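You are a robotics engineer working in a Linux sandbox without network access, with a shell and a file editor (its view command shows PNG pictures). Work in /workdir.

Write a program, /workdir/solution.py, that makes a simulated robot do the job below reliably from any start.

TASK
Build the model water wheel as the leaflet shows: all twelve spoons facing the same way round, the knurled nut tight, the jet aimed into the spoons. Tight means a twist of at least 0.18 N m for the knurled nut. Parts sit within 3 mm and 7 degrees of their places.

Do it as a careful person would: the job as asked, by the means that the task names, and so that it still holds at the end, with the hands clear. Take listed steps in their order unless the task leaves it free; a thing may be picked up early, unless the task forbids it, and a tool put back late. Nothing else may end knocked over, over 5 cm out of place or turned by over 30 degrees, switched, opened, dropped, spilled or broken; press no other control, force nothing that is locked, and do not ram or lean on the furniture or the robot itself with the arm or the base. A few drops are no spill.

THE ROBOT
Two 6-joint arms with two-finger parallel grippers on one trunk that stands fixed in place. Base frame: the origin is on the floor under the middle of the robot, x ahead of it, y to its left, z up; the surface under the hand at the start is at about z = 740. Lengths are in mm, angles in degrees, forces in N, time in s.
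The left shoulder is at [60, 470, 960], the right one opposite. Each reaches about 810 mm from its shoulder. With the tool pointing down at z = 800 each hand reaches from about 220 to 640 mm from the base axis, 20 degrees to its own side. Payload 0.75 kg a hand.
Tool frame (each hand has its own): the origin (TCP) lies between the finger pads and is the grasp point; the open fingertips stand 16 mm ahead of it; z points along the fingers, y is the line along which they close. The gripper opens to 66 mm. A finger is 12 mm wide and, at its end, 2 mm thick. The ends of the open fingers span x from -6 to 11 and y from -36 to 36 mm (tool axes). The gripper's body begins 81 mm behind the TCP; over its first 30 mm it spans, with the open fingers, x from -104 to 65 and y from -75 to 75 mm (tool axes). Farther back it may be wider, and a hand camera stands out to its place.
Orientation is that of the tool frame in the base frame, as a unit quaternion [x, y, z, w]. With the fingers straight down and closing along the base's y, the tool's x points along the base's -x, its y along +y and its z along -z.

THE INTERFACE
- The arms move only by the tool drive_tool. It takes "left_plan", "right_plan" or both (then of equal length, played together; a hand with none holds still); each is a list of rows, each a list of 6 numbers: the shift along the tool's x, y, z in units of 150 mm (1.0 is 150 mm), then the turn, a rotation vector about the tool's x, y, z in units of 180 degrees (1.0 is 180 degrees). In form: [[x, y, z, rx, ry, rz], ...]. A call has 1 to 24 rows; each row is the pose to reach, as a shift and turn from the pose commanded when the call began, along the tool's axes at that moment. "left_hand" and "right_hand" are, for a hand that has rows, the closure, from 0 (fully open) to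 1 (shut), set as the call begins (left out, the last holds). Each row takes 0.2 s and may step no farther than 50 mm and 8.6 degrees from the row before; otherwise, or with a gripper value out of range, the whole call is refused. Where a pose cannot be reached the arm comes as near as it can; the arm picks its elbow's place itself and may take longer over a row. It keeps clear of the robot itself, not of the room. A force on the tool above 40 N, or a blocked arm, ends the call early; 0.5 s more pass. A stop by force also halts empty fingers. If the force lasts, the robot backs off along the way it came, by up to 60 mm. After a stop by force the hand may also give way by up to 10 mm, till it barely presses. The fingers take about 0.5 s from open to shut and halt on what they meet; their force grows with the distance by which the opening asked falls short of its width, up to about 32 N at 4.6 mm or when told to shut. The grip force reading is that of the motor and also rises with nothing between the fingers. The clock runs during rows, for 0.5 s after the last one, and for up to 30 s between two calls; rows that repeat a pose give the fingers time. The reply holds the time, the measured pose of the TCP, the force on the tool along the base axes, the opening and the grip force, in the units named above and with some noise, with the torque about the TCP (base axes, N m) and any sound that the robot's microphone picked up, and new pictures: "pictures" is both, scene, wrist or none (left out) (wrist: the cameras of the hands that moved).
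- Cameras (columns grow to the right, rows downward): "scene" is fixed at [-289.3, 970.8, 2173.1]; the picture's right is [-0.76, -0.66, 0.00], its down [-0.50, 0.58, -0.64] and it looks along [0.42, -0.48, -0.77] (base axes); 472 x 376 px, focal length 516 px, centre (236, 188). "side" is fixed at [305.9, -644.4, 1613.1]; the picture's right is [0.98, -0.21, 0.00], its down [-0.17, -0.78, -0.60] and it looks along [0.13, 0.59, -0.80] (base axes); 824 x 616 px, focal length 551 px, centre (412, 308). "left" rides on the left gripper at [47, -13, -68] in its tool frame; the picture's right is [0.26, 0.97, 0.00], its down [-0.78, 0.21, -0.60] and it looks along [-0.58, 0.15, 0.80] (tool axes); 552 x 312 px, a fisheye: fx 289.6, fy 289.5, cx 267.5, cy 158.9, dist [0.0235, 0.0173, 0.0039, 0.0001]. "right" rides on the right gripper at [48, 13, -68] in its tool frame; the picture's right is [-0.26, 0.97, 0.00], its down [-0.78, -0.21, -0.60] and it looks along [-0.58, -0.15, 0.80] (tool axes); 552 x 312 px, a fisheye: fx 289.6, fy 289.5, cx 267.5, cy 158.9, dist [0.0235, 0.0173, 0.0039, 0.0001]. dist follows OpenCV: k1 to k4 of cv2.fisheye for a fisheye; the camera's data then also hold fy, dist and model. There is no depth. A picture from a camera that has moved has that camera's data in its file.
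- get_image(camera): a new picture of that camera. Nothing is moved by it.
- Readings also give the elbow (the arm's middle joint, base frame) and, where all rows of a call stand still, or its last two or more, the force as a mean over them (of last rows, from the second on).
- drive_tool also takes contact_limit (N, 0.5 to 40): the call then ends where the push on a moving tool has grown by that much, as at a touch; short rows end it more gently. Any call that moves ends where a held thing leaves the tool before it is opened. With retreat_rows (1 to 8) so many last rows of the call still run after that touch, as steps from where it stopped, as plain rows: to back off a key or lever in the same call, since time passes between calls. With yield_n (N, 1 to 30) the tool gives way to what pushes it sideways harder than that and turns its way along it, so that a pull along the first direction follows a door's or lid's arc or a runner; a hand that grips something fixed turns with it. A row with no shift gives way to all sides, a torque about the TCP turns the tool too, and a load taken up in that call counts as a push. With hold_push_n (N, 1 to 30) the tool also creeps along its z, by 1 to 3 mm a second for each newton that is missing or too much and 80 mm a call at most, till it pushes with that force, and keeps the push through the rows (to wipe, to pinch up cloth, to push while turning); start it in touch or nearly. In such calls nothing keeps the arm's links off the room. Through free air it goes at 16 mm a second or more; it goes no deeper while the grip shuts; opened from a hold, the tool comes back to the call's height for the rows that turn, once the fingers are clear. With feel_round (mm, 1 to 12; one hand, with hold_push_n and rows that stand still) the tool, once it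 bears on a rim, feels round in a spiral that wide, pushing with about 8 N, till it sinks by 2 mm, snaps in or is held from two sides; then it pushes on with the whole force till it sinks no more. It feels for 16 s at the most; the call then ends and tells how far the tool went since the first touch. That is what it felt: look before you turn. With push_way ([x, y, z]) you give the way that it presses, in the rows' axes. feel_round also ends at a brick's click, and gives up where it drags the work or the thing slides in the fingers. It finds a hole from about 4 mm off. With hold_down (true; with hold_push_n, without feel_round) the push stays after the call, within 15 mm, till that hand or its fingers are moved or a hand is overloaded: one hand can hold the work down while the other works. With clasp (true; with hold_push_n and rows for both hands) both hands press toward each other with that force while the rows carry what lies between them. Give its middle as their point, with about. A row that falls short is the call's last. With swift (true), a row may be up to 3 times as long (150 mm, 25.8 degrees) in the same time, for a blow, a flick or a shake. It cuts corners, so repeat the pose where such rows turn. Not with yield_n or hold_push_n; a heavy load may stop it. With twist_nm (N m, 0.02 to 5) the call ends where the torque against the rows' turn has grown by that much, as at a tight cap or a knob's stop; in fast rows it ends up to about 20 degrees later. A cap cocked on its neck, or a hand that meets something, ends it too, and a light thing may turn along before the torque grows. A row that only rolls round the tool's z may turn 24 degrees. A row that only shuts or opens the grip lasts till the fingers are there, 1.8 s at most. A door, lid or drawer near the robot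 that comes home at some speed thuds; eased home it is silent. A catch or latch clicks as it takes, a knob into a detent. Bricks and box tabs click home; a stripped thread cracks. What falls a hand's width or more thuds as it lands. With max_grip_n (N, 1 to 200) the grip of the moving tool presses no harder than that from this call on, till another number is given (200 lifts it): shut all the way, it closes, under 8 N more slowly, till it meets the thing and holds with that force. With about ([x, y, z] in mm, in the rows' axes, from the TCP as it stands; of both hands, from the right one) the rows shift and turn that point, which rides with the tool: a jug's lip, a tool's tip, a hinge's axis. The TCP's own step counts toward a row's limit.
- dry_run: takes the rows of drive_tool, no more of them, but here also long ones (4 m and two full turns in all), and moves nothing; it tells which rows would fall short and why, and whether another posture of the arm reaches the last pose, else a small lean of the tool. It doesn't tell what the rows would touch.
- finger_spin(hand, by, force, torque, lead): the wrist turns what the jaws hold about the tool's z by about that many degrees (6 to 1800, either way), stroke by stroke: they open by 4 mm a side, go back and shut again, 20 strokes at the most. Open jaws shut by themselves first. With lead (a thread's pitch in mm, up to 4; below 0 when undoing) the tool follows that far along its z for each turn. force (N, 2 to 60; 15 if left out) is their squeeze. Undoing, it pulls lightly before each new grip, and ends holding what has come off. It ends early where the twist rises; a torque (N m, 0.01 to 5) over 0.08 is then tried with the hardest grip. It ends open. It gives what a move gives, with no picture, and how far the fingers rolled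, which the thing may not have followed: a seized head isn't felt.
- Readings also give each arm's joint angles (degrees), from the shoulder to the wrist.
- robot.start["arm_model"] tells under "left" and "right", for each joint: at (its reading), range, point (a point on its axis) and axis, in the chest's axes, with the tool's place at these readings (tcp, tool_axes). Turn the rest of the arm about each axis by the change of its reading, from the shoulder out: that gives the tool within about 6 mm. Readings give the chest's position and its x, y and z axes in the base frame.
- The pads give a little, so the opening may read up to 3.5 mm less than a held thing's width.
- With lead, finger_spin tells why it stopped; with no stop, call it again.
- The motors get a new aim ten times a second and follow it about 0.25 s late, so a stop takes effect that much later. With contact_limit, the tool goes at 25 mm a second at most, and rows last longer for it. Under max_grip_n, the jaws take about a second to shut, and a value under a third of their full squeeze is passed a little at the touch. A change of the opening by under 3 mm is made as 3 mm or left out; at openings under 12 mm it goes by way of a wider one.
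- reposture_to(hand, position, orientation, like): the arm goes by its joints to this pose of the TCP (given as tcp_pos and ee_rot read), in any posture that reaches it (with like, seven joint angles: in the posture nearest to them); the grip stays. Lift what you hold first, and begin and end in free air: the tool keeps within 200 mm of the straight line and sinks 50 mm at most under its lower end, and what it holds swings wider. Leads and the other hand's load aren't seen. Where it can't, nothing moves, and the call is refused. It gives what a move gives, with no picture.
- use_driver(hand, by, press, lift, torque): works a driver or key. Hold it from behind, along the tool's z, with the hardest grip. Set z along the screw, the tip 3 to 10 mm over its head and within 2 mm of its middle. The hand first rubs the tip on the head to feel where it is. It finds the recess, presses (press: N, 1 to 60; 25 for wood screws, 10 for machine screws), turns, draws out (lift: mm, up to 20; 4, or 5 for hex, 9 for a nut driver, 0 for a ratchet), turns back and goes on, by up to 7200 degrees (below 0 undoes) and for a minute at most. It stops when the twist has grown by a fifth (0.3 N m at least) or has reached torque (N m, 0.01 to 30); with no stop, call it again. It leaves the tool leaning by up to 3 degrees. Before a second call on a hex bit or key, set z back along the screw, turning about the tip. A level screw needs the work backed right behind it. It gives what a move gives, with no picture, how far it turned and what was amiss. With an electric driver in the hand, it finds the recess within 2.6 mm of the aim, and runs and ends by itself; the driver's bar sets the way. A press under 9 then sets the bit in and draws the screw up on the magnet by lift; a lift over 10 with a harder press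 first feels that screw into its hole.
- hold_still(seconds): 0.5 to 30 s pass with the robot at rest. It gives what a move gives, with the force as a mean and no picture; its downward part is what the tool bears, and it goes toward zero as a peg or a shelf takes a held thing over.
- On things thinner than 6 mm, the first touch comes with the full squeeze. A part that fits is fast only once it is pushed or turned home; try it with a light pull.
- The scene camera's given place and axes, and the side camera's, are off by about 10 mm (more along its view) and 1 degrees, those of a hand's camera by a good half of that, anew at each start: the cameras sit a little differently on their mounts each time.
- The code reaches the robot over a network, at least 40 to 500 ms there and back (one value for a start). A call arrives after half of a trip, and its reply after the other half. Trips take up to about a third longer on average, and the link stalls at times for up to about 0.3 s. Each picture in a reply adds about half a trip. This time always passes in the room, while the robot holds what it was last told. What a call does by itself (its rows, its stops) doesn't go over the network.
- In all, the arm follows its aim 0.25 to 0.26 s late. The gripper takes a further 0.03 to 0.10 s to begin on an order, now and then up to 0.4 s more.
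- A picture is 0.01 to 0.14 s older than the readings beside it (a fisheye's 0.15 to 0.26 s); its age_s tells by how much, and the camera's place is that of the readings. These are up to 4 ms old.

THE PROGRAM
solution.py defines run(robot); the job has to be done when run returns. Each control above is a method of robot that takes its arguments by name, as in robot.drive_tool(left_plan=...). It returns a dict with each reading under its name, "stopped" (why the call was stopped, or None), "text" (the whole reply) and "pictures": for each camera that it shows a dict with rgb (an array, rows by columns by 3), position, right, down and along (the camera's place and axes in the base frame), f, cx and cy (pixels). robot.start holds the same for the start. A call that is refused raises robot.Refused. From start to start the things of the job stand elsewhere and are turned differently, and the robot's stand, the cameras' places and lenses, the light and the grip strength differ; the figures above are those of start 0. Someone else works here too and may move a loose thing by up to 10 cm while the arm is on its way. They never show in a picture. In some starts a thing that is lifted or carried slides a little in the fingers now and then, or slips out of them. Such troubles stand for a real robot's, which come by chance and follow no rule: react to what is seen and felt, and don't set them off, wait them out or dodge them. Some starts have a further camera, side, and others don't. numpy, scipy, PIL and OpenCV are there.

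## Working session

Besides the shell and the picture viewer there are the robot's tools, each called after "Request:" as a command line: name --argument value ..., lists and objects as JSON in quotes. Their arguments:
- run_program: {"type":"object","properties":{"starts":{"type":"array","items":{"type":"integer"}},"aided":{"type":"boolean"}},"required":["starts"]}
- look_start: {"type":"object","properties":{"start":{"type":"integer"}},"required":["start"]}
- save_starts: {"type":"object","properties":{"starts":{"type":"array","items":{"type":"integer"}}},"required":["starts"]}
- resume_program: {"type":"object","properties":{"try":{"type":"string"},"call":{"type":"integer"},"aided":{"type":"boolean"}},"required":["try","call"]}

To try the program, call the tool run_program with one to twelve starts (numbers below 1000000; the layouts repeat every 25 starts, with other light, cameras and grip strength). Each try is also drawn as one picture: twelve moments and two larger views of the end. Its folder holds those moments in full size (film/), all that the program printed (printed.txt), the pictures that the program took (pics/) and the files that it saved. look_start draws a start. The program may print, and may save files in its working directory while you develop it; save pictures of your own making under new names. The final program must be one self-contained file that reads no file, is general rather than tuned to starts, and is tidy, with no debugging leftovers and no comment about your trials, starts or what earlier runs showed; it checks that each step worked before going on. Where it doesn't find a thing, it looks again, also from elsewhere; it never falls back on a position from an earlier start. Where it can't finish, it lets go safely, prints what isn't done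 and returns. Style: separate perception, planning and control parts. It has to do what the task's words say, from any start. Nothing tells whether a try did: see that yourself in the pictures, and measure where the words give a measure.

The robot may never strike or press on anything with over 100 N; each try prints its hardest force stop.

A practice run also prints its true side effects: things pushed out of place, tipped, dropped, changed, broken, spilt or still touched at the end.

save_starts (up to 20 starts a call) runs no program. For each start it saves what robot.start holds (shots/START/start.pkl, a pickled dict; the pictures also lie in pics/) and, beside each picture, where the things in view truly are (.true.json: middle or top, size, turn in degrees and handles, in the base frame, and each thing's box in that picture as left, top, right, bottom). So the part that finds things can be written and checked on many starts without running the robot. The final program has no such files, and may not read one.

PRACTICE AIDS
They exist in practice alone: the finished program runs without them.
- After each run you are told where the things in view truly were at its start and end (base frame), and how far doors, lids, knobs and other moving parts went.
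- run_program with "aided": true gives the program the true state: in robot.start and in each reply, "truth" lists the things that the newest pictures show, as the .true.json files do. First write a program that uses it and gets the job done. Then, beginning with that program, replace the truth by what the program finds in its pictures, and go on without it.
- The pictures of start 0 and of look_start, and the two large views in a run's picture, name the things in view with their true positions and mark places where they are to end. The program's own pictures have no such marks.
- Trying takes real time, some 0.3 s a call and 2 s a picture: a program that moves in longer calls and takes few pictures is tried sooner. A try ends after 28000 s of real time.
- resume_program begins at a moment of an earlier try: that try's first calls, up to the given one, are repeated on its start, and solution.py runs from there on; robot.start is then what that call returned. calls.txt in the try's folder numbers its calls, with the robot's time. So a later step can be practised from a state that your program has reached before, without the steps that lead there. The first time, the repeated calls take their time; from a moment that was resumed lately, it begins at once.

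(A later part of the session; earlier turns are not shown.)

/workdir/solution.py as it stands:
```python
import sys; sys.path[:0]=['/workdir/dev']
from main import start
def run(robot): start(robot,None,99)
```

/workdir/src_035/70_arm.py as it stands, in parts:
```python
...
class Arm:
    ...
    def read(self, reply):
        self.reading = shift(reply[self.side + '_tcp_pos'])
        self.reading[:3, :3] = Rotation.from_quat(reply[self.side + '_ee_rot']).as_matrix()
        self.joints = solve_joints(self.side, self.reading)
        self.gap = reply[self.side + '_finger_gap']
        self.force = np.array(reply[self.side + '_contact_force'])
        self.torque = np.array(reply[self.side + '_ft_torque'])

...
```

```bash
cd /workdir; cat src/10_base.py src/30_kit.py src/38_scene.py
```

```text
"""Builds the model water wheel with two arms.

Lengths are in mm and angles in degrees. A pose is a 4 x 4 matrix. The file has these parts: geometry, the models
of the kit and of the robot, perception, planning, control, and the steps of the job.
"""
import contextlib
import copy
import itertools
from collections import namedtuple
from functools import cache, cached_property, partial

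import cv2
import numpy as np
from scipy import fft, ndimage, optimize
from scipy.spatial.transform import Rotation

cv2.setNumThreads(1)

# ----------------------------------------------------------------------------------------------------------------
# Geometry
# ----------------------------------------------------------------------------------------------------------------

UP = np.array([0.0, 0.0, 1.0])


def shift(x, y=None, z=None):
    pose = np.eye(4)
    pose[:3, 3] = x if y is None else (x, y, z)
    return pose


def about_axis(axis, angle):
    c, s = np.cos(np.radians(angle)), np.sin(np.radians(angle))
    i, j = (axis + 1) % 3, (axis + 2) % 3
    pose = np.eye(4)
    pose[i, i], pose[i, j], pose[j, i], pose[j, j] = c, -s, s, c
    return pose


def rx(angle):
    return about_axis(0, angle)


def ry(angle):
    return about_axis(1, angle)


def rz(angle):
    return about_axis(2, angle)


def inverse(pose):
    out = np.eye(4)
    out[:3, :3] = pose[:3, :3].T
    out[:3, 3] = -pose[:3, :3].T @ pose[:3, 3]
    return out


def apply(pose, points):
    return np.asarray(points) @ pose[:3, :3].T + pose[:3, 3]


def apply_each(poses, points):
    """Points at each of several poses."""
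    poses = np.asarray(poses)
    return points @ poses[..., :3, :3].swapaxes(-1, -2) + poses[..., None, :3, 3]


def unit(vectors):
    vectors = np.asarray(vectors)
    return vectors / (np.sqrt((vectors * vectors).sum(-1, keepdims=True)) + 1e-12)


def cross(a, b):
    return a[..., [1, 2, 0]] * b[..., [2, 0, 1]] - a[..., [2, 0, 1]] * b[..., [1, 2, 0]]


def dot(a, b):
    return np.einsum('...i,...i->...', a, b)


def wrap(angle, period=360.0):
    return (angle + period / 2) % period - period / 2


def heading(vector):
    return np.degrees(np.arctan2(vector[1], vector[0]))


def levelled(pose):
    return shift(pose[:3, 3]) @ rz(heading(pose[:2, 0]))


def angle_between(a, b):
    return np.degrees(np.arccos(np.clip(unit(a) @ unit(b), -1, 1)))


def nudge(step):
    """The pose of a step (shift, rotation vector in degrees)."""
    pose = shift(step[:3])
    pose[:3, :3] = cv2.Rodrigues(np.radians(np.asarray(step[3:], float)))[0]
    return pose


def step_of(pose):
    """The inverse of nudge."""
    return np.r_[pose[:3, 3], Rotation.from_matrix(pose[:3, :3]).as_rotvec(degrees=True)]


def step_between(a, b):
    """The step from pose a to pose b, along the axes of a."""
    return step_of(inverse(a) @ b)


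def adjoint(pose):
    """Carries a small step along the axes of the pose into the frame in which the pose is given."""
    rot, out = pose[:3, :3], np.zeros((6, 6))
    out[:3, :3] = out[3:, 3:] = rot
    out[:3, 3:] = np.radians(cross(pose[:3, 3], rot.T).T)
    return out


def turn_about(point, turn):
    return shift(point) @ turn @ shift(-np.asarray(point))


def level_moves(point, xs, ys, yaws):
    """All moves in the plane by these shifts, and by these turns about a point."""
    turns = [turn_about(point, rz(yaw)) for yaw in yaws]
    return np.array([shift(x, y, 0) @ turn for x, y, turn in itertools.product(xs, ys, turns)])


def turn_onto(a, b):
    """The least turn that takes direction a to direction b."""
    return nudge(np.r_[0, 0, 0, unit(cross(np.asarray(a, float), np.asarray(b, float))) * angle_between(a, b)])


def poses_between(a, b, count):
    """Poses on the straight way from a to b, without a."""
    step = step_between(a, b)
    return [a @ nudge(step * (k + 1) / count) for k in range(count)]
# ----------------------------------------------------------------------------------------------------------------
# The kit
# ----------------------------------------------------------------------------------------------------------------

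TABLE = 740.0
MAT = 10.0
SLOTS = 12
BOSS_TOP, AXLE_TOP, SOCKET_TOP = 33.6, 106.0, 39.0
SOCKET, HOLDER = (-93.3, 104.4), (22.3, -88.1)
CRADLES = list(itertools.product((-103.4, 26.6), range(-100, 101, 40)))
FLANGE_TOP, SLOT_FLOOR, DRUM_TOP, THREAD_TOP, HUB_TOP = 5.8, 8.3, 21.85, 52.0, 69.0
COVER_TOP, WASHER_HEIGHT, NUT_HEIGHT, PULLEY_HEIGHT, PEG_LENGTH = 16.0, 8.0, 12.0, 18.0, 18.2
THREAD_START, PITCH = 46.3, 2.0
ROOT_RADIUS, STEM_HEIGHT, STEM_WIDTH = 35.25, 13.8, 6.1
LEAFLET_WIDTH, LEAFLET_FACE = 420.0, shift(0, 0, 4) @ ry(29.5)


def rack_shape():
    solids = [block(299, 259, 0, MAT, spacing=5)]
    for x, y in CRADLES:
        solids.append(block(43.2, 18.2, MAT, MAT + 5.7, x, y, 3))
        solids += [block(9.8, 4.4, MAT + 5.7, MAT + 12.5, x - 3.5, y + side, 3) for side in (-5.87, 5.87)]
    return Shape('rack', solids, 1.5)


def tray_shape():
    holder = prism([rectangle(40.2, 40.2, *HOLDER), rectangle(18.6, 18.6, *HOLDER)], MAT, MAT + 20)
    pegs = [tube(0, radius, MAT, MAT + height).placed(shift(x, y, 0))
            for x, y, radius, height in ((-45, -29.9, 10.4, 8.2), (-115.3, -37.8, 4.9, 6.5), (105.3, -92, 7, 8.1))]
    return Shape('tray', [block(299.7, 260, 0, MAT, spacing=5), holder, *pegs], 2.0)


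def stand_shape():
    board = 19.3
    return Shape('stand', [
        block(240, 260, 0, board, spacing=5), lathe([(0, board), (30, board), (22, BOSS_TOP), (0, BOSS_TOP)]),
        lathe([(0, BOSS_TOP), (5.9, BOSS_TOP), (5.9, 100.6), (3.2, AXLE_TOP), (0, AXLE_TOP)]),
        prism([rectangle(39.4, 39.4, *SOCKET), rectangle(18.8, 18.8, *SOCKET)], board, SOCKET_TOP)], 2.0)


def hub_shape():
    drum, neck, pocket, inner, outer, bore = 52.05, 3.36, 6.28, 34.9, 42.55, 6.0
    slot = [(outer, -neck), (outer, -pocket), (inner, -pocket), (inner, pocket), (outer, pocket), (outer, neck)]
    first = np.arcsin(neck / drum)
    rim = [(drum * np.cos(a), drum * np.sin(a)) for a in np.linspace(first, 2 * np.pi / SLOTS - first, 5)]
    outline = np.concatenate([np.array(slot + rim) @ rz(360 / SLOTS * k)[:2, :2].T for k in range(SLOTS)])
    return Shape('hub', [tube(bore, 76.3, 0, FLANGE_TOP, 3.5), tube(bore, drum, FLANGE_TOP, SLOT_FLOOR, 3.5),
                         prism([outline], SLOT_FLOOR, DRUM_TOP),
                         tube(bore, 11.8, DRUM_TOP, 37.4), tube(bore, 11.8, 37.4, THREAD_TOP),
                         prism([rectangle(16.5, 16.5), circle(bore, 18)], THREAD_TOP, HUB_TOP)], mass=0.17)


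def spoon_shape():
    """Along x from the root; it stands in the wheel with z up, and its bowl opens towards -y."""
    width, length, depth, wall = 13.65, 15.8, 10.3, 1.8
    angles = np.radians(np.linspace(0, 90, 8))
    profile = np.r_[np.c_[np.sin(angles) * width, -np.cos(angles) * depth],
                    np.c_[np.sin(angles) * (width - wall), -np.cos(angles) * (depth - wall)][::-1]]
    bowl = lathe(profile, 2).placed(shift(59.5, -3.5, 0) @ np.diag([length / width, 1, 1, 1]) @ rx(90))
    half = STEM_HEIGHT / 2
    return Shape('spoon', [block(7, 12, -half, half, 3.5, spacing=1.5),
                           block(36.4, STEM_WIDTH, -half, half, 25.2, spacing=2), bowl], 0.75, 0.045)


def pulley_shape():
    half, hole = PULLEY_HEIGHT / 2, rectangle(17.3, 17.3)
    return Shape('pulley', [prism([circle(27, 60), hole], -half, 3.5 - half),
                            prism([circle(22, 48), hole], 3.5 - half, half - 3.5),
                            prism([circle(27, 60), hole], half - 3.5, half)])


def nozzle_shape():
    """A block on a square peg; the jet leaves along x."""
    return Shape('nozzle', [block(24.1, 25, 0, 28.8, spacing=2), block(18.1, 18.1, -PEG_LENGTH, 0, spacing=2),
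                            lathe([(0, 0), (10, 0), (3.8, 22.3), (0, 22.3)], 2).placed(shift(12, 0, 15.6) @ ry(90)),
                            tube(0, 5.7, 0, 13.1, 2).placed(shift(-12, 0, 15.6) @ ry(-90))])


RACK, TRAY, STAND, HUB = rack_shape(), tray_shape(), stand_shape(), hub_shape()
SPOON, PULLEY, NOZZLE = spoon_shape(), pulley_shape(), nozzle_shape()
BOWL, SQUARE = Shape('bowl', SPOON.solids[-1:], SPOON.cell), Shape('square', HUB.solids[-1:])
PADDLE = Shape('paddle', [block(24, STEM_WIDTH, -STEM_HEIGHT / 2, STEM_HEIGHT / 2, 31.4, spacing=2), *BOWL.solids])
WASHER = Shape('washer', [tube(6.2, 20, -WASHER_HEIGHT / 2, WASHER_HEIGHT / 2, 2)])
NUT = Shape('nut', [tube(12, 22.4, -NUT_HEIGHT / 2, NUT_HEIGHT / 2, 2)])
COVER = Shape('cover', [lathe([(12, 0), (52.1, 0), (52.1, 3.8), (23.8, 3.8), (23.8, COVER_TOP), (12, COVER_TOP)])])
WHEEL = Shape('wheel', [lathe([(0, 0), (100, 2), (110.6, 15), (108, 22), (102, 27.3), (95, 28.8), (28, 26), (27, 70),
                               (0, 70)], 8)], 1.5)
LEAFLET = Shape('leaflet', [block(2, LEAFLET_WIDTH, 0, 297, 1, spacing=8).placed(LEAFLET_FACE)], 5.0)

# Where the kit keeps parts, by their shape and that of the mat.
HOMES = {(SPOON, RACK): [shift(x - 18.1, y, MAT + 14.4) for x, y in CRADLES],
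         (NOZZLE, TRAY): [shift(*HOLDER, MAT + 20) @ rz(yaw) for yaw in range(0, 360, 90)]}
# ----------------------------------------------------------------------------------------------------------------
# The scene
# ----------------------------------------------------------------------------------------------------------------

# The part of the table that the arms reach, and the top edge of the counter at its right end; from the mats' middle.
TABLE_EDGES = np.array([[-215.0, -612.0], [400.0, 612.0]])
COUNTER_SIDE, COUNTER_TOP = -625.0, 880.0


class Trouble(Exception):
    """A step did not go as it should."""


class Astray(Trouble):
    """A thing is not where the scene has it."""

    def __init__(self, thing, message):
        super().__init__(message)
        self.thing = thing


class Thing:
    """A shape at a pose.

    merit says how well the pictures bore it out, base is the thing on which it is seated, and riders are things
    (in its own frame) that are taken as one with it.
    """

    def __init__(self, shape, pose, base=None, riders=()):
        self.shape, self.pose, self.base, self.riders, self.merit = shape, pose, base, riders, 1.0

    def at(self, pose):
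        return Thing(self.shape, pose, riders=self.riders)

    def pieces(self):
        return [self] + [rider.at(self.pose @ rider.pose) for rider in self.riders]

    @property
    def place(self):
        return self.pose[:3, 3]

    @property
    def centre(self):
        return apply(self.pose, self.shape.centre)


def distances_to(things, points):
    """How far points are from the nearest of the things, up to FIELD_REACH."""
    flat = points.reshape(-1, 3)
    gaps, (x, y, z) = np.full(len(flat), FIELD_REACH), np.ascontiguousarray(flat.T)
    for thing in things:
        centre = thing.centre
        reach = abs(thing.pose[:3, :3]) @ (thing.shape.high - thing.shape.low) / 2 + FIELD_REACH
        near = np.flatnonzero(abs(z - centre[2]) < reach[2])
        near = near[(abs(x[near] - centre[0]) < reach[0]) & (abs(y[near] - centre[1]) < reach[1])]
        if len(near):
            gaps[near] = np.minimum(gaps[near], thing.shape.distances(apply(inverse(thing.pose), flat[near])))
    return gaps.reshape(points.shape[:-1])


class Scene:
    """What is known of the table. Till it has been surveyed, the hands stay above all that may be on it.

    middle is the point between the two mats, and leaflet is the pose of the leaflet's foot.
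    """

    def __init__(self):
        self.things = []
        self.floor = TABLE + AXLE_TOP + 5
        self.middle, self.leaflet = np.array([400.0, -40.0]), shift(575, -40, TABLE)

    def furnish(self, rack, tray, stand, leaflet):
        self.things += [rack, tray, stand]
        self.floor, self.middle, self.leaflet = TABLE, (rack.place + tray.place)[:2] / 2, leaflet.pose

    @property
    def bounds(self):
        return self.middle + TABLE_EDGES

    @property
    def stand(self):
        return self.all(STAND)[0]

    def all(self, shape):
        return [thing for thing in self.things if thing.shape is shape]

    def loose(self, shape):
        return [thing for thing in self.all(shape) if thing.base is None]

    def seated(self, shape):
        return [thing for thing in self.all(shape) if thing.base is not None]

    def without(self, *things):
        return [thing for thing in self.things if thing not in things]

    def at_place(self, shape, pose):
        """The things of a shape, seated or loose, that take up the place of one at a pose."""
        centre = apply(pose, shape.centre)
        return [thing for thing in self.all(shape) if np.linalg.norm(thing.centre - centre) < 15]

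    def set_place(self, shape, pose, *things):
        """Notes what things of a shape there are at a place."""
        self.things[:] = self.without(*self.at_place(shape, pose)) + list(things)

    def on_table(self, points):
        low, high = self.bounds + [[15], [-15]]
        return ((low < points[..., :2]) & (points[..., :2] < high)).all(-1)

    def on_wheel(self, thing):
        offset = thing.centre - self.stand.place
        return np.linalg.norm(offset[:2]) < 110 and offset[2] > BOSS_TOP

    def borne_by(self, base):
        """All that is seated on a thing, or on what is seated on it."""
        own = [thing for thing in self.things if thing.base is base]
        return own + [thing for one in own for thing in self.borne_by(one)]

    def laden(self, base):
        """A copy of a thing, with all that it bears as its riders."""
        riders = [thing.at(inverse(base.pose) @ thing.pose) for thing in self.borne_by(base)]
        return Thing(base.shape, base.pose, riders=riders)

    def move(self, base, pose):
        """Moves a thing, and all that it bears."""
        move = pose @ inverse(base.pose)
        for thing in self.borne_by(base):
            thing.pose = move @ thing.pose
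        base.pose = pose

    def move_base(self, base, pose):
        """Moves the stand, or the hub and the stand with it."""
        self.move(self.stand, shift(pose[:3, 3] - base.place) @ self.stand.pose)
        self.move(base, pose)

    def off_leaflet(self, points):
        """How far points are from the space in which the leaflet leans."""
        local = apply(inverse(self.leaflet @ LEAFLET_FACE), points)
        return np.maximum(-local[..., 0], abs(local[..., 1]) - LEAFLET_WIDTH / 2) - 6

    def room(self, points, things):
        """How far points are from the furniture, the robot's body, the leaflet and some things."""
        x, y, z = np.moveaxis(points, -1, 0)
        beside = y - self.middle[1] - COUNTER_SIDE
        counter = np.maximum(beside, z - COUNTER_TOP + np.minimum(beside + 60, 0))
        platform = np.maximum(x - 196, z - 848)
        shoulders = np.maximum.reduce([x - 174, abs(abs(y) - SHOULDERS[LEFT][1]) - 112, z - 915])
        fixtures = np.minimum.reduce([z - self.floor, counter, platform, shoulders, self.off_leaflet(points)])
        return np.minimum(fixtures, distances_to(things, points))
```

```bash
cd /workdir; cat src/50_find.py src/58_check.py
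```

```text
# ----------------------------------------------------------------------------------------------------------------
# Perception: finding things
# ----------------------------------------------------------------------------------------------------------------

GOOD_MERIT, FAIR_MERIT = 0.8, 0.66
HOME_SD = np.array([1.5, 1, 1, 1.5, 1.5, 1.5])


def glare(colour):
    return 0.6 * ramp(colour.light, 0.35, 0.55)


def brass(colour):
    return np.maximum(ramp(colour.yellow, 0.02, 0.16) * ramp(colour.red, 0.55, 0.35), glare(colour))


def copper(colour):
    return np.maximum(ramp(colour.red, 0.15, 0.4) * ramp(colour.yellow, -0.3, -0.15), 0.7 * glare(colour))


def red_paint(colour):
    return ramp(colour.red, 0.35, 0.7) * ramp(colour.yellow, 0.0, -0.15)


def dark_wood(colour):
    return ramp(colour.red, 0.0, 0.15) * ramp(colour.red, 0.7, 0.5) * ramp(colour.yellow, 0.05, -0.05)


def pale_wood(colour):
    light, red, yellow, burnt = colour
    hue = ramp(red, -0.02, -0.12) * ramp(red, -0.45, -0.35) * ramp(yellow, -0.3, -0.22) * ramp(yellow, 0.08, 0.0)
    return np.maximum(hue * ramp(light, -0.45, -0.15), 0.8 * burnt * ramp(yellow, -0.05, -0.15))


def turned(poses, step, span=360):
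    return [rz(yaw) @ pose for pose in poses for yaw in range(0, span, step)]


def leaning(angle):
    return [rz(yaw) @ rx(angle) @ rz(-yaw) for yaw in range(0, 360, 45)]


# How a shape is told: its colour, the heights of its middle, the ways it may lie, and the turns that look alike.
Looks = namedtuple('Looks', 'tint heights rests twins')
RING_RESTS = [rx(0), *leaning(25), *turned([rx(90)], 20, 180)]
LOOKS = {
    HUB: Looks(dark_wood, (19, 31), turned([rx(0)], 5, 30), turned([rx(0)], 30, 90)),
    COVER: Looks(red_paint, (6, 16), [rx(0), *leaning(15)], [rx(0), turn_about(8 * UP, rx(180))]),
    WASHER: Looks(copper, (8, 13, 18, 25), RING_RESTS, [rx(0)]),
    NOZZLE: Looks(copper, (18, 29, 40, 51), turned([rx(90), rx(-90), *[ry(a) for a in range(0, 360, 30)]], 20),
                  [turn_about(15 * UP, turn) for turn in (rx(90), rx(-90), *turned([rx(0), rx(180)], 90))]),
    PULLEY: Looks(pale_wood, (18, 23, 28, 35), RING_RESTS, turned([rx(0)], 22, 80)),
    SPOON: Looks(brass, (7, 13, 19, 25, 31), turned([rx(-90), rx(0), rx(180)], 10), [rx(a) for a in (0, 90, 180, 270)]),
    NUT: Looks(brass, (12, 17, 22, 29), RING_RESTS, [rx(0)])}


class Chart:
    """Views laid on a level plane and averaged: their colours, a tint, and their edges as doubled angles."""

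    def __init__(self, views, z, bounds, cell, tint=None):
        (x0, y0), (x1, y1) = bounds
        self.points = np.moveaxis(np.mgrid[x0:x1:cell, y0:y1:cell, z:z + 1][..., 0], 0, -1).astype(np.float32)
        self.cell = cell
        sums = np.zeros(self.points.shape[:2] + (7,), np.float32)
        for view in views:
            reach = 1.5 * (view.place[2] - z)
            first, last = (np.maximum((view.place[:2] + r - bounds[0]) / cell, 0).astype(int) for r in (-reach, reach))
            window = slice(first[0], last[0]), slice(first[1], last[1])
            points = self.points[window]
            if min(points.shape[:2]) < 5:
                continue
            pixels = view.pixels(points)
            weight = cv2.erode(sample(view.free, pixels, cv2.INTER_NEAREST), np.ones((5, 5)))
            if weight.any():
                weight = weight * np.square(np.square(unit(points - view.place)[..., 2]))
                rgb = sample(cv2.GaussianBlur(view.rgb, (0, 0), 0.45 * cell), pixels)
                colours = view.colours(rgb)
                gx, gy = (cv2.Sobel(colours, -1, 1 - a, a, scale=1 / 8) for a in (1, 0))
                edges = np.dstack([dot(gx, gx) - dot(gy, gy), 2 * dot(gx, gy)])
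                edges /= np.hypot(edges[..., :1], edges[..., 1:]) + 0.05 ** 2
                layers = [colours, edges, view.tinted(rgb, tint) if tint else 0 * weight, np.ones_like(weight)]
                sums[window] += np.dstack(layers) * weight[..., None]
        self.seen = sums[..., 6] > 0.1
        self.colours = sums[..., :3] / (sums[..., 6:] + 1e-6)
        self.layers = cv2.split(sums[..., 3:6] / (sums[..., 6:] + 0.1))


def stencil(shape, pose, cell, half):
    """What a shape looks like from above, to go with the layers of a chart."""
    ids, across = shape.edges(apply(inverse(pose), 2000 * UP))
    outline, (ax, ay, _) = apply(pose, shape.points[ids]), (across @ pose[:3, :3].T).T
    kernels = []
    for points, values in ((outline, ax * ax - ay * ay), (outline, 2 * ax * ay), (apply(pose, shape.skin), 0.6)):
        kernel = np.zeros((2 * half + 1,) * 2, np.float32)
        np.add.at(kernel, tuple(np.round(points[:, :2] / cell).astype(int).T + half), values)
        kernels.append(cv2.GaussianBlur(kernel, (3, 3), 0.6) / len(points))
    return kernels


def proposals(charts, shape, rests, count, apart):
    """The best places for a shape in any of these orientations; no two are both near and turned alike."""
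    found, cell, (rows, cols) = [], charts[0].cell, charts[0].seen.shape
    half = int(shape.radius / cell) + 2
    size = [fft.next_fast_len(max(length, half + 1) + half, True) for length in (rows, cols)]
    spectra = fft.rfft2([chart.layers for chart in charts], size)
    for rest in rests:
        centred = rest @ shift(-shape.centre)
        product = spectra * fft.rfft2(stencil(shape, centred, cell, half), size).conj()
        scores = np.roll(fft.irfft2(product.sum(1), size), half, (1, 2))[:, :rows, :cols]
        best = scores.max(0)
        peaks = np.argwhere(best == cv2.dilate(best, np.ones((int(2 * apart / cell) + 1,) * 2)))
        for x, y in peaks[np.argsort(-best[tuple(peaks.T)])[:count]]:
            found.append((best[x, y], Thing(shape, shift(charts[scores[:, x, y].argmax()].points[x, y]) @ centred)))
    kept = []
    for score, thing in sorted(found, key=lambda item: -item[0]):
        near = [other for _, other in kept if np.linalg.norm((thing.centre - other.centre)[:2]) < apart]
        if not any(alike(thing, other) for other in near):
            kept.append((score, thing))
            if len(kept) == count:
                break
    return kept


def alike(a, b):
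    """Whether two things of one shape are turned much the same way."""
    axes = (0, 2) if a.shape is NOZZLE else (0,)
    return all(angle_between(a.pose[:3, axis], b.pose[:3, axis]) < 35 for axis in axes)


def best_views(views, point, count):
    """Those views that show a point best."""
    around = point + 20 * np.array([[1, 0, 0], [-1, 0, 0], [0, 1, 0], [0, -1, 0], [0, 0, 0]])
    merits = [view.shows(view.pixels(around)).mean() ** 2 * (view.place - point)[2]
              / np.square(view.place - point).sum() for view in views]
    return [views[k] for k in np.argsort(merits)[::-1][:count] if merits[k] > 0]


def edge_support(views, thing, others, slack):
    traces = trace_all(views, thing, others, 300)
    return np.concatenate([[0.0]] + [support(view, trace, slack) for view, trace in traces])


def edge_share(views, thing, others=(), slack=1.0):
    """How much of a thing's edges the views bear out."""
    values = edge_support(views, thing, others, slack)
    return values.sum() / (len(values) + 10)


def tint_share(views, thing, tint, others):
    """How much of a thing has a colour in the views."""
    points, values = apply(thing.pose, thing.shape.outline), [[0.0]]
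    for view in views:
        pixels = view.pixels(points + 0.1 * (thing.centre - points))
        seen = view.shows(pixels) & unhidden(view, thing, points, [*others, *thing.pieces()])
        values.append(view.tinted(sample(view.rgb, pixels)[None], tint)[0, seen])
    return np.concatenate(values).mean()


def merit(views, thing, others=(), slack=1.0):
    tint = tint_share(views, thing, LOOKS[thing.shape].tint, others) if thing.shape in LOOKS else 0.7
    return edge_share(views, thing, others, slack) + 0.4 * tint


def overlap(thing, others):
    """How much of a thing lies in the space that other parts take."""
    parts = [other for other in others if other.shape in LOOKS]
    return (distances_to(parts, apply(thing.pose, thing.shape.inner)) < 1.0).mean()


def is_new(thing, others):
    """Whether a thing has its own space, and is not one of the others seen at a wrong depth."""
    near = [other for other in others if np.linalg.norm(other.centre - thing.centre) < 18]
    doubled = any(other.shape is thing.shape and alike(thing, other) for other in near)
    return overlap(thing, others) < 0.15 and not doubled


def unrest(thing, others):
    """What speaks against a loose thing's pose: it hangs in the air, is sunk in, or is a spoon on its bowl's rim."""
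    points = apply(thing.pose, thing.shape.skin)
    gap = min(points[:, 2].min() - TABLE, distances_to(others, points).min())
    return 0.025 * np.clip(max(gap - 3, -gap - 1.5), 0, 8) + 0.04 * (thing.shape is SPOON and thing.pose[2, 1] > 0.8)


def find_landmark(views, shape, bounds):
    """The rack, the tray or the stand, flat on the table."""
    chart = Chart(views, TABLE + (19 if shape is STAND else MAT), np.array(bounds), 4.0)
    found = []
    for _, guess in proposals([chart], shape, turned([rx(0)], 3, 180), 3, 20):
        near = best_views(views, guess.centre, 8)
        for yaw in (0, 90, 180, 270):
            pose = shift(*guess.centre[:2], TABLE) @ rz(heading(guess.pose[:2, 0]) + yaw)
            thing = align(near, Thing(shape, pose), FLAT_SD, (7, 5, 3), pivot=pose, most=250)
            found.append((edge_share(near, thing, slack=2.0), thing))
    return max(found, key=lambda item: item[0])[1]


def find_leaflet(views, rack, tray):
    """The leaflet, which leans behind the gap between the mats."""
    guess = Thing(LEAFLET, shift(195, 0, 0) @ shift((rack.place + tray.place) / 2))
    near = [view for y in (-200, 0, 200) for view in best_views(views, guess.place + [0, y, 20], 4)]
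    moves = level_moves(guess.place, range(-36, 37, 6), range(-72, 73, 6), range(-12, 13, 2))
    pose = moves[edge_scores(near, guess, moves).argmax()] @ guess.pose
    return align(near, guess.at(pose), FLAT_SD, (5, 3, 2), pivot=pose)


def settle(views, guess, others):
    """The best fit near a guess, among the ways of lying that look alike from above."""
    near, sd = best_views(views, guess.centre, 6), np.array([8, 8, 8, 15, 15, 15])
    tries = [align(near[:4], guess.at(guess.pose @ twin), sd, (6, 4, 2.4), most=120)
             for twin in LOOKS[guess.shape].twins]
    tries = sorted(tries, key=lambda thing: 0.5 * unrest(thing, others) - merit(near[:4], thing, slack=1.5))[:2]
    tries = [align(near, thing, sd, (2.4, 1.5, 1.2), others, most=200) for thing in tries]
    for thing in tries:
        thing.merit = merit(near, thing, others) - unrest(thing, others)
    return best_of(tries)


def best_of(things):
    return max(things, key=lambda thing: thing.merit)


def at_home(views, shape, scene, bounds):
    """Fits for things of a shape at the free places, within bounds, where the kit keeps them."""
    fits = []
    for guess in [Thing(shape, mat.pose @ pose) for mat in scene.things for pose in HOMES.get((shape, mat.shape), ())]:
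        if (np.clip(guess.centre[:2], *bounds) == guess.centre[:2]).all() and overlap(guess, scene.things) < 0.3:
            near = best_views(views, guess.centre, 6)
            fits.append(align(near, guess, HOME_SD, (2.4, 1.5, 1.2), scene.things, most=200))
            fits[-1].merit = merit(near, fits[-1], scene.things)
    return fits


def windows(views, shape, scene, known, bounds, raised):
    """Parts of the table that have the colour of a shape and are not taken by a known thing; the likeliest first."""
    looks = LOOKS[shape]
    charts = [Chart(views, TABLE + raised + looks.heights[end], bounds, 4.0, looks.tint) for end in (0, -1)]
    tint = np.maximum(*(chart.layers[2] for chart in charts))
    tint *= scene.on_table(charts[0].points) & (scene.off_leaflet(charts[0].points) > -15)
    for thing in known:
        if thing.shape in LOOKS and not (raised and thing.shape in (HUB, COVER)):
            cells = np.round((apply(thing.pose, thing.shape.outline)[:, 1::-1] - bounds[0, ::-1]) / 4).astype(np.int32)
            cv2.fillConvexPoly(tint, cv2.convexHull(cells), 0)
    size = int(min(shape.radius, 50) / 5) | 1
    tint = cv2.blur(tint, (size, size))
    labels, _ = ndimage.label(cv2.dilate(np.uint8(tint > 0.22), np.ones((size, size))))
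    margin = np.array([[-0.8], [0.8]]) * shape.radius
    return [bounds[0] + 4 * np.array([[x.start, y.start], [x.stop, y.stop]]) + margin
            for x, y in sorted(ndimage.find_objects(labels), key=lambda box: -tint[box].max())]


def guesses_for(views, shape, scene, known, bounds, raised, count):
    """Places at which there may be a thing of a shape, beside the known things; the likeliest first."""
    looks, found = LOOKS[shape], []
    for window in windows(views, shape, scene, known, bounds, raised)[:count // 2]:
        charts = [Chart(views, TABLE + raised + height, window, 2.0, looks.tint) for height in looks.heights]
        own = [item for item in proposals(charts, shape, looks.rests, count, 12) if scene.on_table(item[1].centre)]
        found += [(score - 0.01 * rank * (shape is not SPOON), guess) for rank, (score, guess) in enumerate(own)]
    return [guess for _, guess in sorted(found, key=lambda item: -item[0])]


def find(views, shape, scene, count=1, bounds=None, raised=0.0):
    """Up to so many things of a shape that the scene does not have yet. They may lie raised above the table.

    A doubtful fit is taken only if a thorough search brings no better one.
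    """
    bounds = scene.bounds if bounds is None else np.clip(bounds, *scene.bounds)
    fits, found = at_home(views, shape, scene, bounds), []
    for spare, least, handicap in ((8, GOOD_MERIT, 0.0), (48, FAIR_MERIT, 0.04)):
        wanted = 0
        while count - len(found) not in (0, wanted):
            wanted, known = count - len(found), scene.things + found
            tries = 2 * wanted + spare
            for guess in guesses_for(views, shape, scene, known, bounds, raised, tries):
                if tries and overlap(guess, known + [fit for fit in fits if fit.merit > GOOD_MERIT + 0.03]) < 0.3:
                    fits.append(settle(views, guess, known))
                    fits[-1].merit -= handicap
                    tries -= 1
            for fit in sorted(fits, key=lambda thing: -thing.merit):
                if fit.merit > least and len(found) < count and is_new(fit, scene.things + found):
                    found.append(fit)
    return found
# ----------------------------------------------------------------------------------------------------------------
# Perception: checking on known things
# ----------------------------------------------------------------------------------------------------------------

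POOR_MERIT = 0.55
LOOSE_SD = np.array([3, 3, 2, 5, 5, 5])
BASE_SD = np.array([3, 3, 1, 0.3, 0.3, 3])
SEATED_SD = np.array([2, 2, 2, 3, 3, 3])
HELD_SD = np.array([2, 0.3, 2, 3, 3, 1.5])
OFFERED_SD = np.array([3, 3, 3, 4, 4, 4])
AXLE_SD = np.array([1, 1, 0.3, 0.1, 0.1, 1])
NARROW, WIDE = (2.4, 1.5, 1.2), (7, 4.5, 2.4, 1.5, 1.2)

# The turn by which a part faces the wrong way, and the piece of it that tells. A lead within DOUBT tells nothing.
TELLTALES = {SPOON: (rx(180), BOWL), NOZZLE: (rz(180), NOZZLE)}
DOUBT = 6.0


def fitted(views, start, sd, spreads, others, pivot=None, handicap=0.0):
    found = align(views, start, sd, spreads, others, pivot)
    found.merit = merit(views, found, others, 1.5) - handicap
    return found


def refit(views, thing, sd, others, pivot=None):
    """A known thing where the views have it."""
    return best_of([fitted(views, thing, sd, NARROW, others, pivot),
                    fitted(views, thing, sd, WIDE, others, pivot, 0.01)])


def refit_loose(views, part, scene):
    """A loose part near where it was."""
    others = scene.without(part)
    found = refit(views, part, LOOSE_SD, others)
    found.merit -= unrest(found, others)
    return found if found.merit > GOOD_MERIT + 0.15 else best_of([found, settle(views, part, others)])


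def refit_held(view, shape, grip, others):
    """A part in the hand that took a view, by a grip from which it may have slid.

    A spoon may have rolled over, and the hub may have sunk till the fingers caught its square end.
    """
    pinch, pose = view.tool @ shift(PINCH - 2 * UP), view.tool @ inverse(grip.pose)
    bare = copy.copy(view)
    bare.blinds = []
    fits = [refit([bare], Thing(shape, pose), HELD_SD, others, pinch)]
    if fits[0].merit < GOOD_MERIT:
        regripped = shape in (SPOON, HUB) and abs(view.gap + 1 - grip.width) > 3
        poses = [pose]
        if regripped and shape is SPOON:
            poses = [pose @ rx(roll) for roll in (0, 90, 270)]
        elif regripped:
            poses = [pose @ shift(0, 0, -sunk) @ rz(yaw) for sunk in (12, 22) for yaw in range(0, 30, 6)]
        slides = itertools.product((-6, 0, 6), (-4, 0, 4), range(-60, 61, 10) if shape is not HUB else (-8, 0, 8))
        starts = [Thing(shape, pinch @ shift(x, 0, z) @ ry(angle) @ inverse(pinch) @ start)
                  for x, z, angle in slides for start in poses]
        starts.sort(key=lambda start: -merit([bare], start, others, 5))
        handicap = 0.04 if regripped else 0.14
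        fits += [fitted([bare], start, HELD_SD, WIDE, others, pinch, handicap) for start in starts[:8]]
    return best_of(fits)


def refit_offered(views, tool, part):
    """A part that the other hand holds at a pose of its tool. It may have pivoted, and the arms may disagree."""
    pinch, sight = tool @ shift(PINCH - 2 * UP), unit(part.centre - views[-1].place)
    aside = unit(cross(sight, part.pose[:3, 0]))
    steps = list(itertools.product(np.arange(-6, 7, 1.5), (-4, 0, 4), range(-24, 25, 2)))
    moves = np.array([shift(a * aside + b * cross(aside, sight)) @ pinch @ ry(angle) @ inverse(pinch)
                      for a, b, angle in steps])
    fits = [fitted(views, part.at(moves[k] @ part.pose), OFFERED_SD, NARROW, (), handicap=0.002 * abs(steps[k][2]))
            for k in np.argsort(-edge_scores(views, part, moves))[:8]]
    return best_of([refit(views, part, OFFERED_SD, ()), *fits])


def evidence(views, thing, others):
    """How many more edges of a thing the views show than chance would."""
    total = 0.0
    for view, trace in trace_all(views, thing, others, None):
        apart = np.unique((trace.pixels // 4).astype(int) @ [1000, 1], return_index=True)[1]
        total += (support(view, trace, 1.2)[apart] - 0.4).sum()
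    return total


def either_way(views, part, fit, others):
    """Fits a part as it should face and the other way. Returns the fit to go by, and the lead of the first."""
    if part.shape not in TELLTALES:
        return fit(part), np.inf
    turn, telltale = TELLTALES[part.shape]
    fits = fit(part), fit(part.at(part.pose @ turn))
    own, other = (40 * found.merit + evidence(views, Thing(telltale, found.pose), others) for found in fits)
    return fits[int(own - other < -DOUBT)], own - other


def deviation(shape, pose, other):
    """How far apart two poses of a shape are, in mm and in degrees. A round part may turn about its axis."""
    distance = np.linalg.norm(apply(pose, shape.centre) - apply(other, shape.centre))
    if shape in (WASHER, HUB, COVER, NUT):
        return distance, angle_between(pose[:3, 2], other[:3, 2])
    return distance, np.linalg.norm(step_between(pose, other)[3:])


def refit_seated(views, shape, goal, scene):
    """The part that should sit at a pose, and the lead by which it does so the right way round."""
    others = scene.without(*scene.at_place(shape, goal))
    found, lead = either_way(views, Thing(shape, goal), partial(refit, views, sd=SEATED_SD, others=others), others)
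    too_low = max((apply(goal, shape.centre) - found.centre)[2], 0)
    distance, angle = deviation(shape, shift(too_low * UP) @ found.pose, goal)
    return found, lead if found.merit > POOR_MERIT and distance < 3.5 and angle < 7 else -np.inf


def refit_base(views, base, scene):
    """The pose of the stand or the hub near where it was, or None. The hub may have spun; whole slots are not told."""
    raised = scene.stand.place[2] - TABLE
    pose = shift(0, 0, np.clip(raised, -2.5, 2.5) - raised) @ levelled(base.pose)
    start, others = base.at(pose), scene.without(base)
    if base.shape is HUB and scene.seated(COVER):
        start, others = scene.laden(base).at(pose), scene.without(base, *scene.borne_by(base))
    found = refit(views, start, BASE_SD, others)
    if base.shape is HUB:
        spun = [fitted(views, found.at(found.pose @ rz(yaw)), BASE_SD, WIDE, others, None, 0.01) for yaw in (10, 20)]
        found = best_of([found, *spun])
    last = edge_support(views[-1:], found, others, 1.5)
    if edge_share(views, found, others, 1.5) < 0.4 or (len(last) > 40 and last.mean() < 0.33):
        return None
    turn = heading((inverse(pose) @ found.pose)[:2, 0])
    return found.pose @ rz(wrap(turn, 360 / SLOTS) - turn)


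def refit_mat(views, mat, scene):
    """The pose of a mat, which may have been pushed a little."""
    others, reach = scene.without(mat), range(-36, 37, 4)
    moves = level_moves(mat.centre, reach, reach, range(-10, 11, 2))
    starts = [mat.at(moves[k] @ mat.pose) for k in np.argsort(-edge_scores(views, mat, moves))[:4]]
    pushed = best_of([fitted(views, start, FLAT_SD, WIDE, others) for start in starts])
    in_place = fitted(views, mat, AXLE_SD, NARROW, others)
    return pushed.pose if pushed.merit > max(in_place.merit + 0.15, GOOD_MERIT) else mat.pose


def refit_square(views, hub, scene):
    """The pose of the hub's square end. The slots leave three ways open in which it may be turned."""
    poses = [hub.pose @ rz(360 / SLOTS * k) for k in range(3)]
    return best_of([refit(views, Thing(SQUARE, pose), AXLE_SD, scene.without(hub)) for pose in poses]).pose


def slot_signs(views, hub, slots):
    """For each slot of the hub, how clearly (from -1 to 1) the views show a spoon standing out of it."""
    paddles, signs = [Thing(PADDLE, slot) for slot in slots], []
    for paddle in paddles:
        edges = edge_support(views, paddle, [hub, *paddles], 1.5)
        likeness = edges.mean() + 0.7 * tint_share(views, paddle, brass, [hub, *paddles])
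        signs.append(np.clip((likeness - 0.46) / 0.15, -1, 1) * ramp(len(edges), 20, 80))
    return np.array(signs)


def filled_slots(signs, before):
    """Which slots are filled, by their signs and by what was known before the wheel may have spun."""
    def likelihood(count):
        return signs @ np.roll(before, count) - 0.7 * (count != 0) - 0.02 * abs(count)

    before = np.roll(before, max(range(-SLOTS // 2, SLOTS // 2), key=likelihood))
    return np.where(abs(signs) > 0.7, signs > 0, before)
```

```bash
cd /workdir; cat src/55_calibrate.py src/60_space.py; cat build.py
```

```text
# ----------------------------------------------------------------------------------------------------------------
# Perception: calibration
# ----------------------------------------------------------------------------------------------------------------

FLAT_SD = np.array([20, 20, 0.05, 0.01, 0.01, 5])
PALEST_WOOD = (0, 0.46, 0.44)


def unmasked(view):
    """A view in which the hand's own fingers count too."""
    bare = copy.copy(view)
    bare.free = cv2.erode(np.ones_like(view.free), np.ones((5, 5)), borderValue=0)
    return bare


def finger_ends(view):
    return [Thing(FINGER_END, view.tool @ pose) for pose in finger_poses(view.gap)]


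def finger_blocks(view, spread, columns):
    """Matches for the ends of the hand's own fingers; they bear on the camera's place on its mount."""
    bare = unmasked(view)
    return [(match_edges(bare, trace_edges(bare, end), spread), columns, -adjoint(view.pose))
            for end in finger_ends(view)]


def mean_view(views):
    """The mean of views of one camera: the fingers stay sharp and all else fades."""
    view = copy.copy(views[0])
    view.rgb, view.tensors = np.mean([view.rgb for view in views], 0), {}
    return view


def calibrate_eye(survey):
    """Finds the camera's place on its mount, as that from which the fingers look as they do."""
    fingers, errors = survey[-1], survey[-1].calibration.errors[12:]

    def fit(start):
        errors[:] = *start, 0, 0, 0
        fingers.locate()
        for spread in (6, 4, 3, 2, 1.5):
            errors[:] += best_step(finger_blocks(fingers, spread, np.arange(6)), Calibration.SD[12:], errors, spread)
            fingers.locate()
        return sum(edge_share([unmasked(fingers)], end) for end in finger_ends(fingers)), errors.copy()

    steps = np.mgrid[-20:21:1.5, -20:21:1.5, -28:29:4].reshape(3, -1).T
    moves = fingers.pose @ np.array([shift(-step) for step in steps]) @ inverse(fingers.pose)
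    scores = sum(edge_scores([unmasked(fingers)], end, moves) for end in finger_ends(fingers))
    errors[:] = max(map(fit, errors[:3] + steps[np.argsort(-scores)[:12]]), key=lambda item: item[0])[1]


def calibrate_wrist(survey):
    """Finds the errors of the wrist's joints roughly: with them, the views agree best on the table's colours."""
    views, calibration = survey[:-1], survey[-1].calibration
    grid = np.mgrid[240:660:8, -500:500:8, TABLE + 8:TABLE + 9].reshape(3, -1).T
    grid = grid[grid[:, 1] * INWARD[calibration.side] < 100]
    colours = [cv2.GaussianBlur(view.colours(view.rgb)[..., 1:], (0, 0), 2) for view in views]

    def disagreement(errors):
        calibration.errors[3:6] = errors
        values, weights = [], []
        for view, colour in zip(views, colours):
            view.pose = calibration.tool(view.joints) @ calibration.eye
            pixels = view.pixels(grid)
            values.append(sample(colour, pixels))
            weights.append(view.shows(pixels) * unit(grid - view.place)[:, 2] ** 4)
        values, weights = np.array(values), np.array(weights)[..., None]
        mean = (values * weights).sum(0) / (weights.sum(0) + 1e-9)
        return (np.minimum(abs(values - mean), 0.2) * weights).sum() / weights.sum()

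    start = min(itertools.product((-4, 0, 4), (-4, 0, 4), [0]), key=disagreement)
    options = dict(initial_simplex=np.r_[[start], start + 2 * np.eye(3)], xatol=0.25)
    calibration.errors[3:6] = optimize.minimize(disagreement, start, method='Nelder-Mead', options=options).x


def calibrate_colour(survey):
    """Finds the table's colour. If it comes out paler than wood is, the pictures are overexposed."""
    chart = Chart(survey[:-1], TABLE, np.array([[200, -600], [800, 600]]), 8.0)
    colours = chart.colours[chart.seen]
    wood = np.percentile(colours, 60, axis=0)
    for _ in range(5):
        wood = np.average(colours, 0, np.exp(-np.square((colours - wood) / [0.3, 0.1, 0.1]).sum(1)) + 1e-9)
    calibration = survey[-1].calibration
    calibration.wood[:] = np.maximum(calibration.wood + wood, PALEST_WOOD)


def calibrate(surveys, landmarks, spreads):
    """Adjusts the arms' calibrations, and the places of landmarks that lie flat on the table, to the views.

    Both are given by side. The last view of each survey is the one of its fingers.
    """
    calibrations = [views[0].calibration for views in surveys.values()]
    things = list(dict.fromkeys(itertools.chain(*landmarks.values())))
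    columns = {item: 18 * k + np.arange(18) for k, item in enumerate(calibrations)}
    columns.update({item: 18 * len(calibrations) + 6 * k + np.arange(6) for k, item in enumerate(things)})
    sd = np.r_[np.tile(Calibration.SD, len(calibrations)), np.tile(FLAT_SD, len(things))]
    for spread in spreads:
        blocks = []
        for side, (*views, fingers) in surveys.items():
            own = columns[fingers.calibration]
            blocks += 4 * finger_blocks(fingers, min(spread, 2), own[12:])
            for view in views:
                slopes = view.calibration.slopes(view.joints)
                blocks += [(match_edges(view, trace_edges(view, thing, landmarks[side], 400), spread),
                            np.r_[own, columns[thing]], np.c_[-slopes, adjoint(thing.pose)])
                           for thing in landmarks[side] if np.linalg.norm((thing.place - view.place)[:2]) < 480]
        gone = np.concatenate([item.errors for item in calibrations] + [np.zeros(6 * len(things))])
        step = best_step(blocks, sd, gone, spread)
        for item in calibrations:
            item.errors += step[columns[item]]
        for thing in things:
            moved = thing.pose @ nudge(step[columns[thing]])
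            thing.pose = shift(*moved[:2, 3], TABLE) @ rz(heading(moved[:2, 0]))
        for view in itertools.chain(*surveys.values()):
            view.locate()


def mismatch(surveys, mats):
    """The move that lays what the right arm has seen on what the left has seen, judged by each other's mats."""
    middle = (mats[LEFT].place + mats[RIGHT].place) / 2
    moves = level_moves(middle, range(-36, 37, 4), range(-36, 37, 4), (-3, -1.5, 0, 1.5, 3))
    scores = sum(edge_scores(best_views(surveys[side][:-1], (middle + mat.place) / 2, 5), mat, poses)
                 for side, mat, poses in ((LEFT, mats[RIGHT], moves), (RIGHT, mats[LEFT], np.linalg.inv(moves))))
    return moves[scores.argmax()]


def read_surveys(views):
    """Calibrates both arms by their surveys. Returns the rack, the tray, the stand and the leaflet."""
    surveys, mats, stands = {}, {}, {}
    for side, shape in ((LEFT, RACK), (RIGHT, TRAY)):
        own = [view for view in views if view.calibration.side == side]
        surveys[side] = own + [mean_view(own)]
        for step in (calibrate_eye, calibrate_wrist, calibrate_colour):
            step(surveys[side])
            for view in surveys[side]:
                view.locate()
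        mats[side] = find_landmark(own, shape, np.array([[150, -330], [800, 330]]) - [0, 300 * INWARD[side]])
        stands[side] = find_landmark(own, STAND, [[150, -350], [800, 300]])
        calibrate({side: surveys[side]}, {side: [mats[side], stands[side]]}, (6, 4, 3, 2))
    move = mismatch(surveys, mats)
    errors = surveys[RIGHT][0].calibration.errors
    errors[0] += heading(move[:2, 0])
    errors[6:9] += apply(move, SHOULDERS[RIGHT]) - SHOULDERS[RIGHT]
    for thing in (mats[RIGHT], stands[RIGHT]):
        thing.pose = move @ thing.pose
    for view in surveys[RIGHT]:
        view.locate()
    calibrate(surveys, {side: [*mats.values(), stands[side]] for side in surveys}, (5, 4, 3, 2, 1.5, 1.2))
    if min(edge_share(surveys[side][:-1], mats[side], slack=2.0) for side in surveys) < 0.55:
        raise Trouble('the rack and the tray cannot be made out')
    return *mats.values(), stands[views[-1].calibration.side], find_leaflet(views, *mats.values())
# ----------------------------------------------------------------------------------------------------------------
# Planning: free space and routes
# ----------------------------------------------------------------------------------------------------------------

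TRAVEL = np.array([9.0, 9.0, 7.0, 3.5, 4.0, 1.6])
ROUTE_ROOM = 12.0


def hand_points(gap):
    return np.r_[finger_points(gap), PALM.points]


def hand_things(tool, gap):
    return [Thing(PALM, tool)] + [Thing(FINGER, tool @ pose) for pose in finger_poses(gap)]


def travel(a, b):
    """About how far (mm) the hand goes between two sets of joint angles."""
    return np.linalg.norm((b - a) * TRAVEL, axis=-1)


def plan_route(scene, arm, goal, things):
    """Joint angles, from one to the next of which the arm can go straight, ending at the goal; or None."""
    points, start = arm.points(), arm.joints

    def room(path):
        return scene.room(apply_each([arm.calibration.tool(joints) for joints in path], points), things).min(1)

    ends = np.minimum(room([start, goal]) - 1.5, ROUTE_ROOM)

    def free(a, b):
        path = np.linspace(a, b, int(travel(a, b) / 14) + 2)
        needed = np.minimum(ends[0] + 0.1 * travel(start, path), ends[1] + 0.1 * travel(goal, path))
        return all((room(path[k::4]) >= np.minimum(needed[k::4], ROUTE_ROOM)).all() for k in range(min(4, len(path))))

    def escapes(joints):
        pose = arm.calibration.tool(joints)
        back = unit((SHOULDERS[arm.side] - pose[:3, 3]) * [1, 1, 0])
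        poses = [shift(UP * up + back * inward) @ pose
                 for up, inward in ((50, 0), (50, 50), (110, 30), (110, 110), (0, 90))]
        vias = arm.calibration.rough_joints(poses + [shift(UP * 60) @ pose @ shift(0, 0, -60), pose @ shift(0, 0, -70)])
        return [joints] + [via for via in vias if joint_room(via) > 0 and free(joints, via)]

    if free(start, goal):
        return [goal]
    pairs = sorted(itertools.product(escapes(start), escapes(goal)),
                   key=lambda pair: travel(start, pair[0]) + travel(*pair) + travel(pair[1], goal))
    for first, last in pairs[1:]:
        if free(first, last):
            return [first, last, goal]
    for swing, reach in itertools.product((0, -20, 20), ((-5, 95), (-30, 115), (10, 65))):
        for first, last in pairs[::3]:
            middle = (first + last) / 2
            middle[:3] = middle[0] + swing * INWARD[arm.side], *reach
            if free(first, middle) and free(middle, last):
                return [first, middle, last, goal]
    return None


def sight_line(calibration):
    """The direction (in the tool's frame) of the middle of what the camera sees beside the fingers."""
    return unit([-0.38, -0.1 * calibration.eye[1, 3] / 13, 0.92])


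def viewpoint(calibration, point, height, lean, roll, veer=0.0):
    """The tool's pose from which its camera, so high above a point, looks at it."""
    turn = pointing(bearing_of(calibration.side, point) + veer, lean, roll)
    sight = turn[:3, :3] @ sight_line(calibration)
    return shift(point + sight * height / min(sight[2], -0.4)) @ turn @ shift(-calibration.eye[:3, 3])


def viewpoints(scene, arm, point, height, count, things):
    """Free poses, one after the other, from which the camera sees a point from different sides."""
    calibration = arm.calibration
    poses = np.array([viewpoint(calibration, point, height, lean, roll, veer) for lean, roll, veer in itertools.product(
        (-15, 0, 15, 30, 45), (-165, -120, -80, -40, 0, 40, 80, 120, 165), (-40, 0, 40))])
    joints = calibration.rough_joints(poses)
    sights = unit((poses @ calibration.eye)[:, :3, 3] - point)
    costs = np.where((joint_room(joints) > 5) & (sights[:, 2] > 0.65), 3 * (1 - sights[:, 2]), np.inf)
    found, before = [], arm.joints
    while len(found) < count and np.isfinite(costs).any():
        best = np.argmin(costs + np.nan_to_num(travel(before, joints)) / 500)
        costs[best] = np.inf
        if scene.room(apply(poses[best], arm.points()), things).min() > ROUTE_ROOM:
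            found.append(poses[best])
            before = joints[best]
            costs += 2 * np.exp(-np.square(sights - sights[best]).sum(1) / 0.25)
    return found


def survey_poses(calibration, height=250, aside=0):
    """Poses from which the camera sees its half of the table twice over, with the wrist turned every way."""
    side, foot = calibration.side, shift(SHOULDERS[calibration.side] * [1, 1, 0])
    stops = [(-14, 300, -12, 0), (-10, 470, 0, 0), (0, 620, 15, 10), (25, 630, 10, -20), (48, 660, 18, 0),
             (30, 470, -10, 15), (40, 320, -15, -10), (57, 500, 10, 85), (42, 480, 20, 95), (26, 400, 0, 90),
             (10, 420, 10, 80), (-8, 290, 12, 160), (-2, 450, 30, 165), (14, 570, 35, 165), (30, 400, 25, 165),
             (48, 580, 35, 160), (38, 560, 15, -100), (6, 440, 10, -90)]
    return [viewpoint(calibration, apply(foot @ rz(INWARD[side] * bearing), [reach, aside, TABLE]), height, lean,
                      INWARD[side] * roll) for bearing, reach, lean, roll in stops]
import glob,sys
parts=[open(f).read().strip('\n') for f in sorted(glob.glob('/workdir/src/*.py'))]
open('/workdir/'+(sys.argv[1] if len(sys.argv)>1 else 'solution.py'),'w').write('\n\n\n'.join(parts)+'\n')
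```

```bash
cd /workdir; export OMP_NUM_THREADS=1 OPENBLAS_NUM_THREADS=1; diff -r src src_035 && echo same; python3 build.py; wc -l solution.py; awk 'length>120' solution.py | wc -l; python3 -c "import ast,sys; ast.parse(open('solution.py').read()); import solution; print('ok')"; grep -nE "open\(|pickle|truth|start [0-9]|TODO|debug" solution.py; python3 -m pyflakes solution.py 2>&1 | head; cp solution.py solution_036.py
```

```text
same
2954 solution.py
0
ok
python3.13: No module named pyflakes
```

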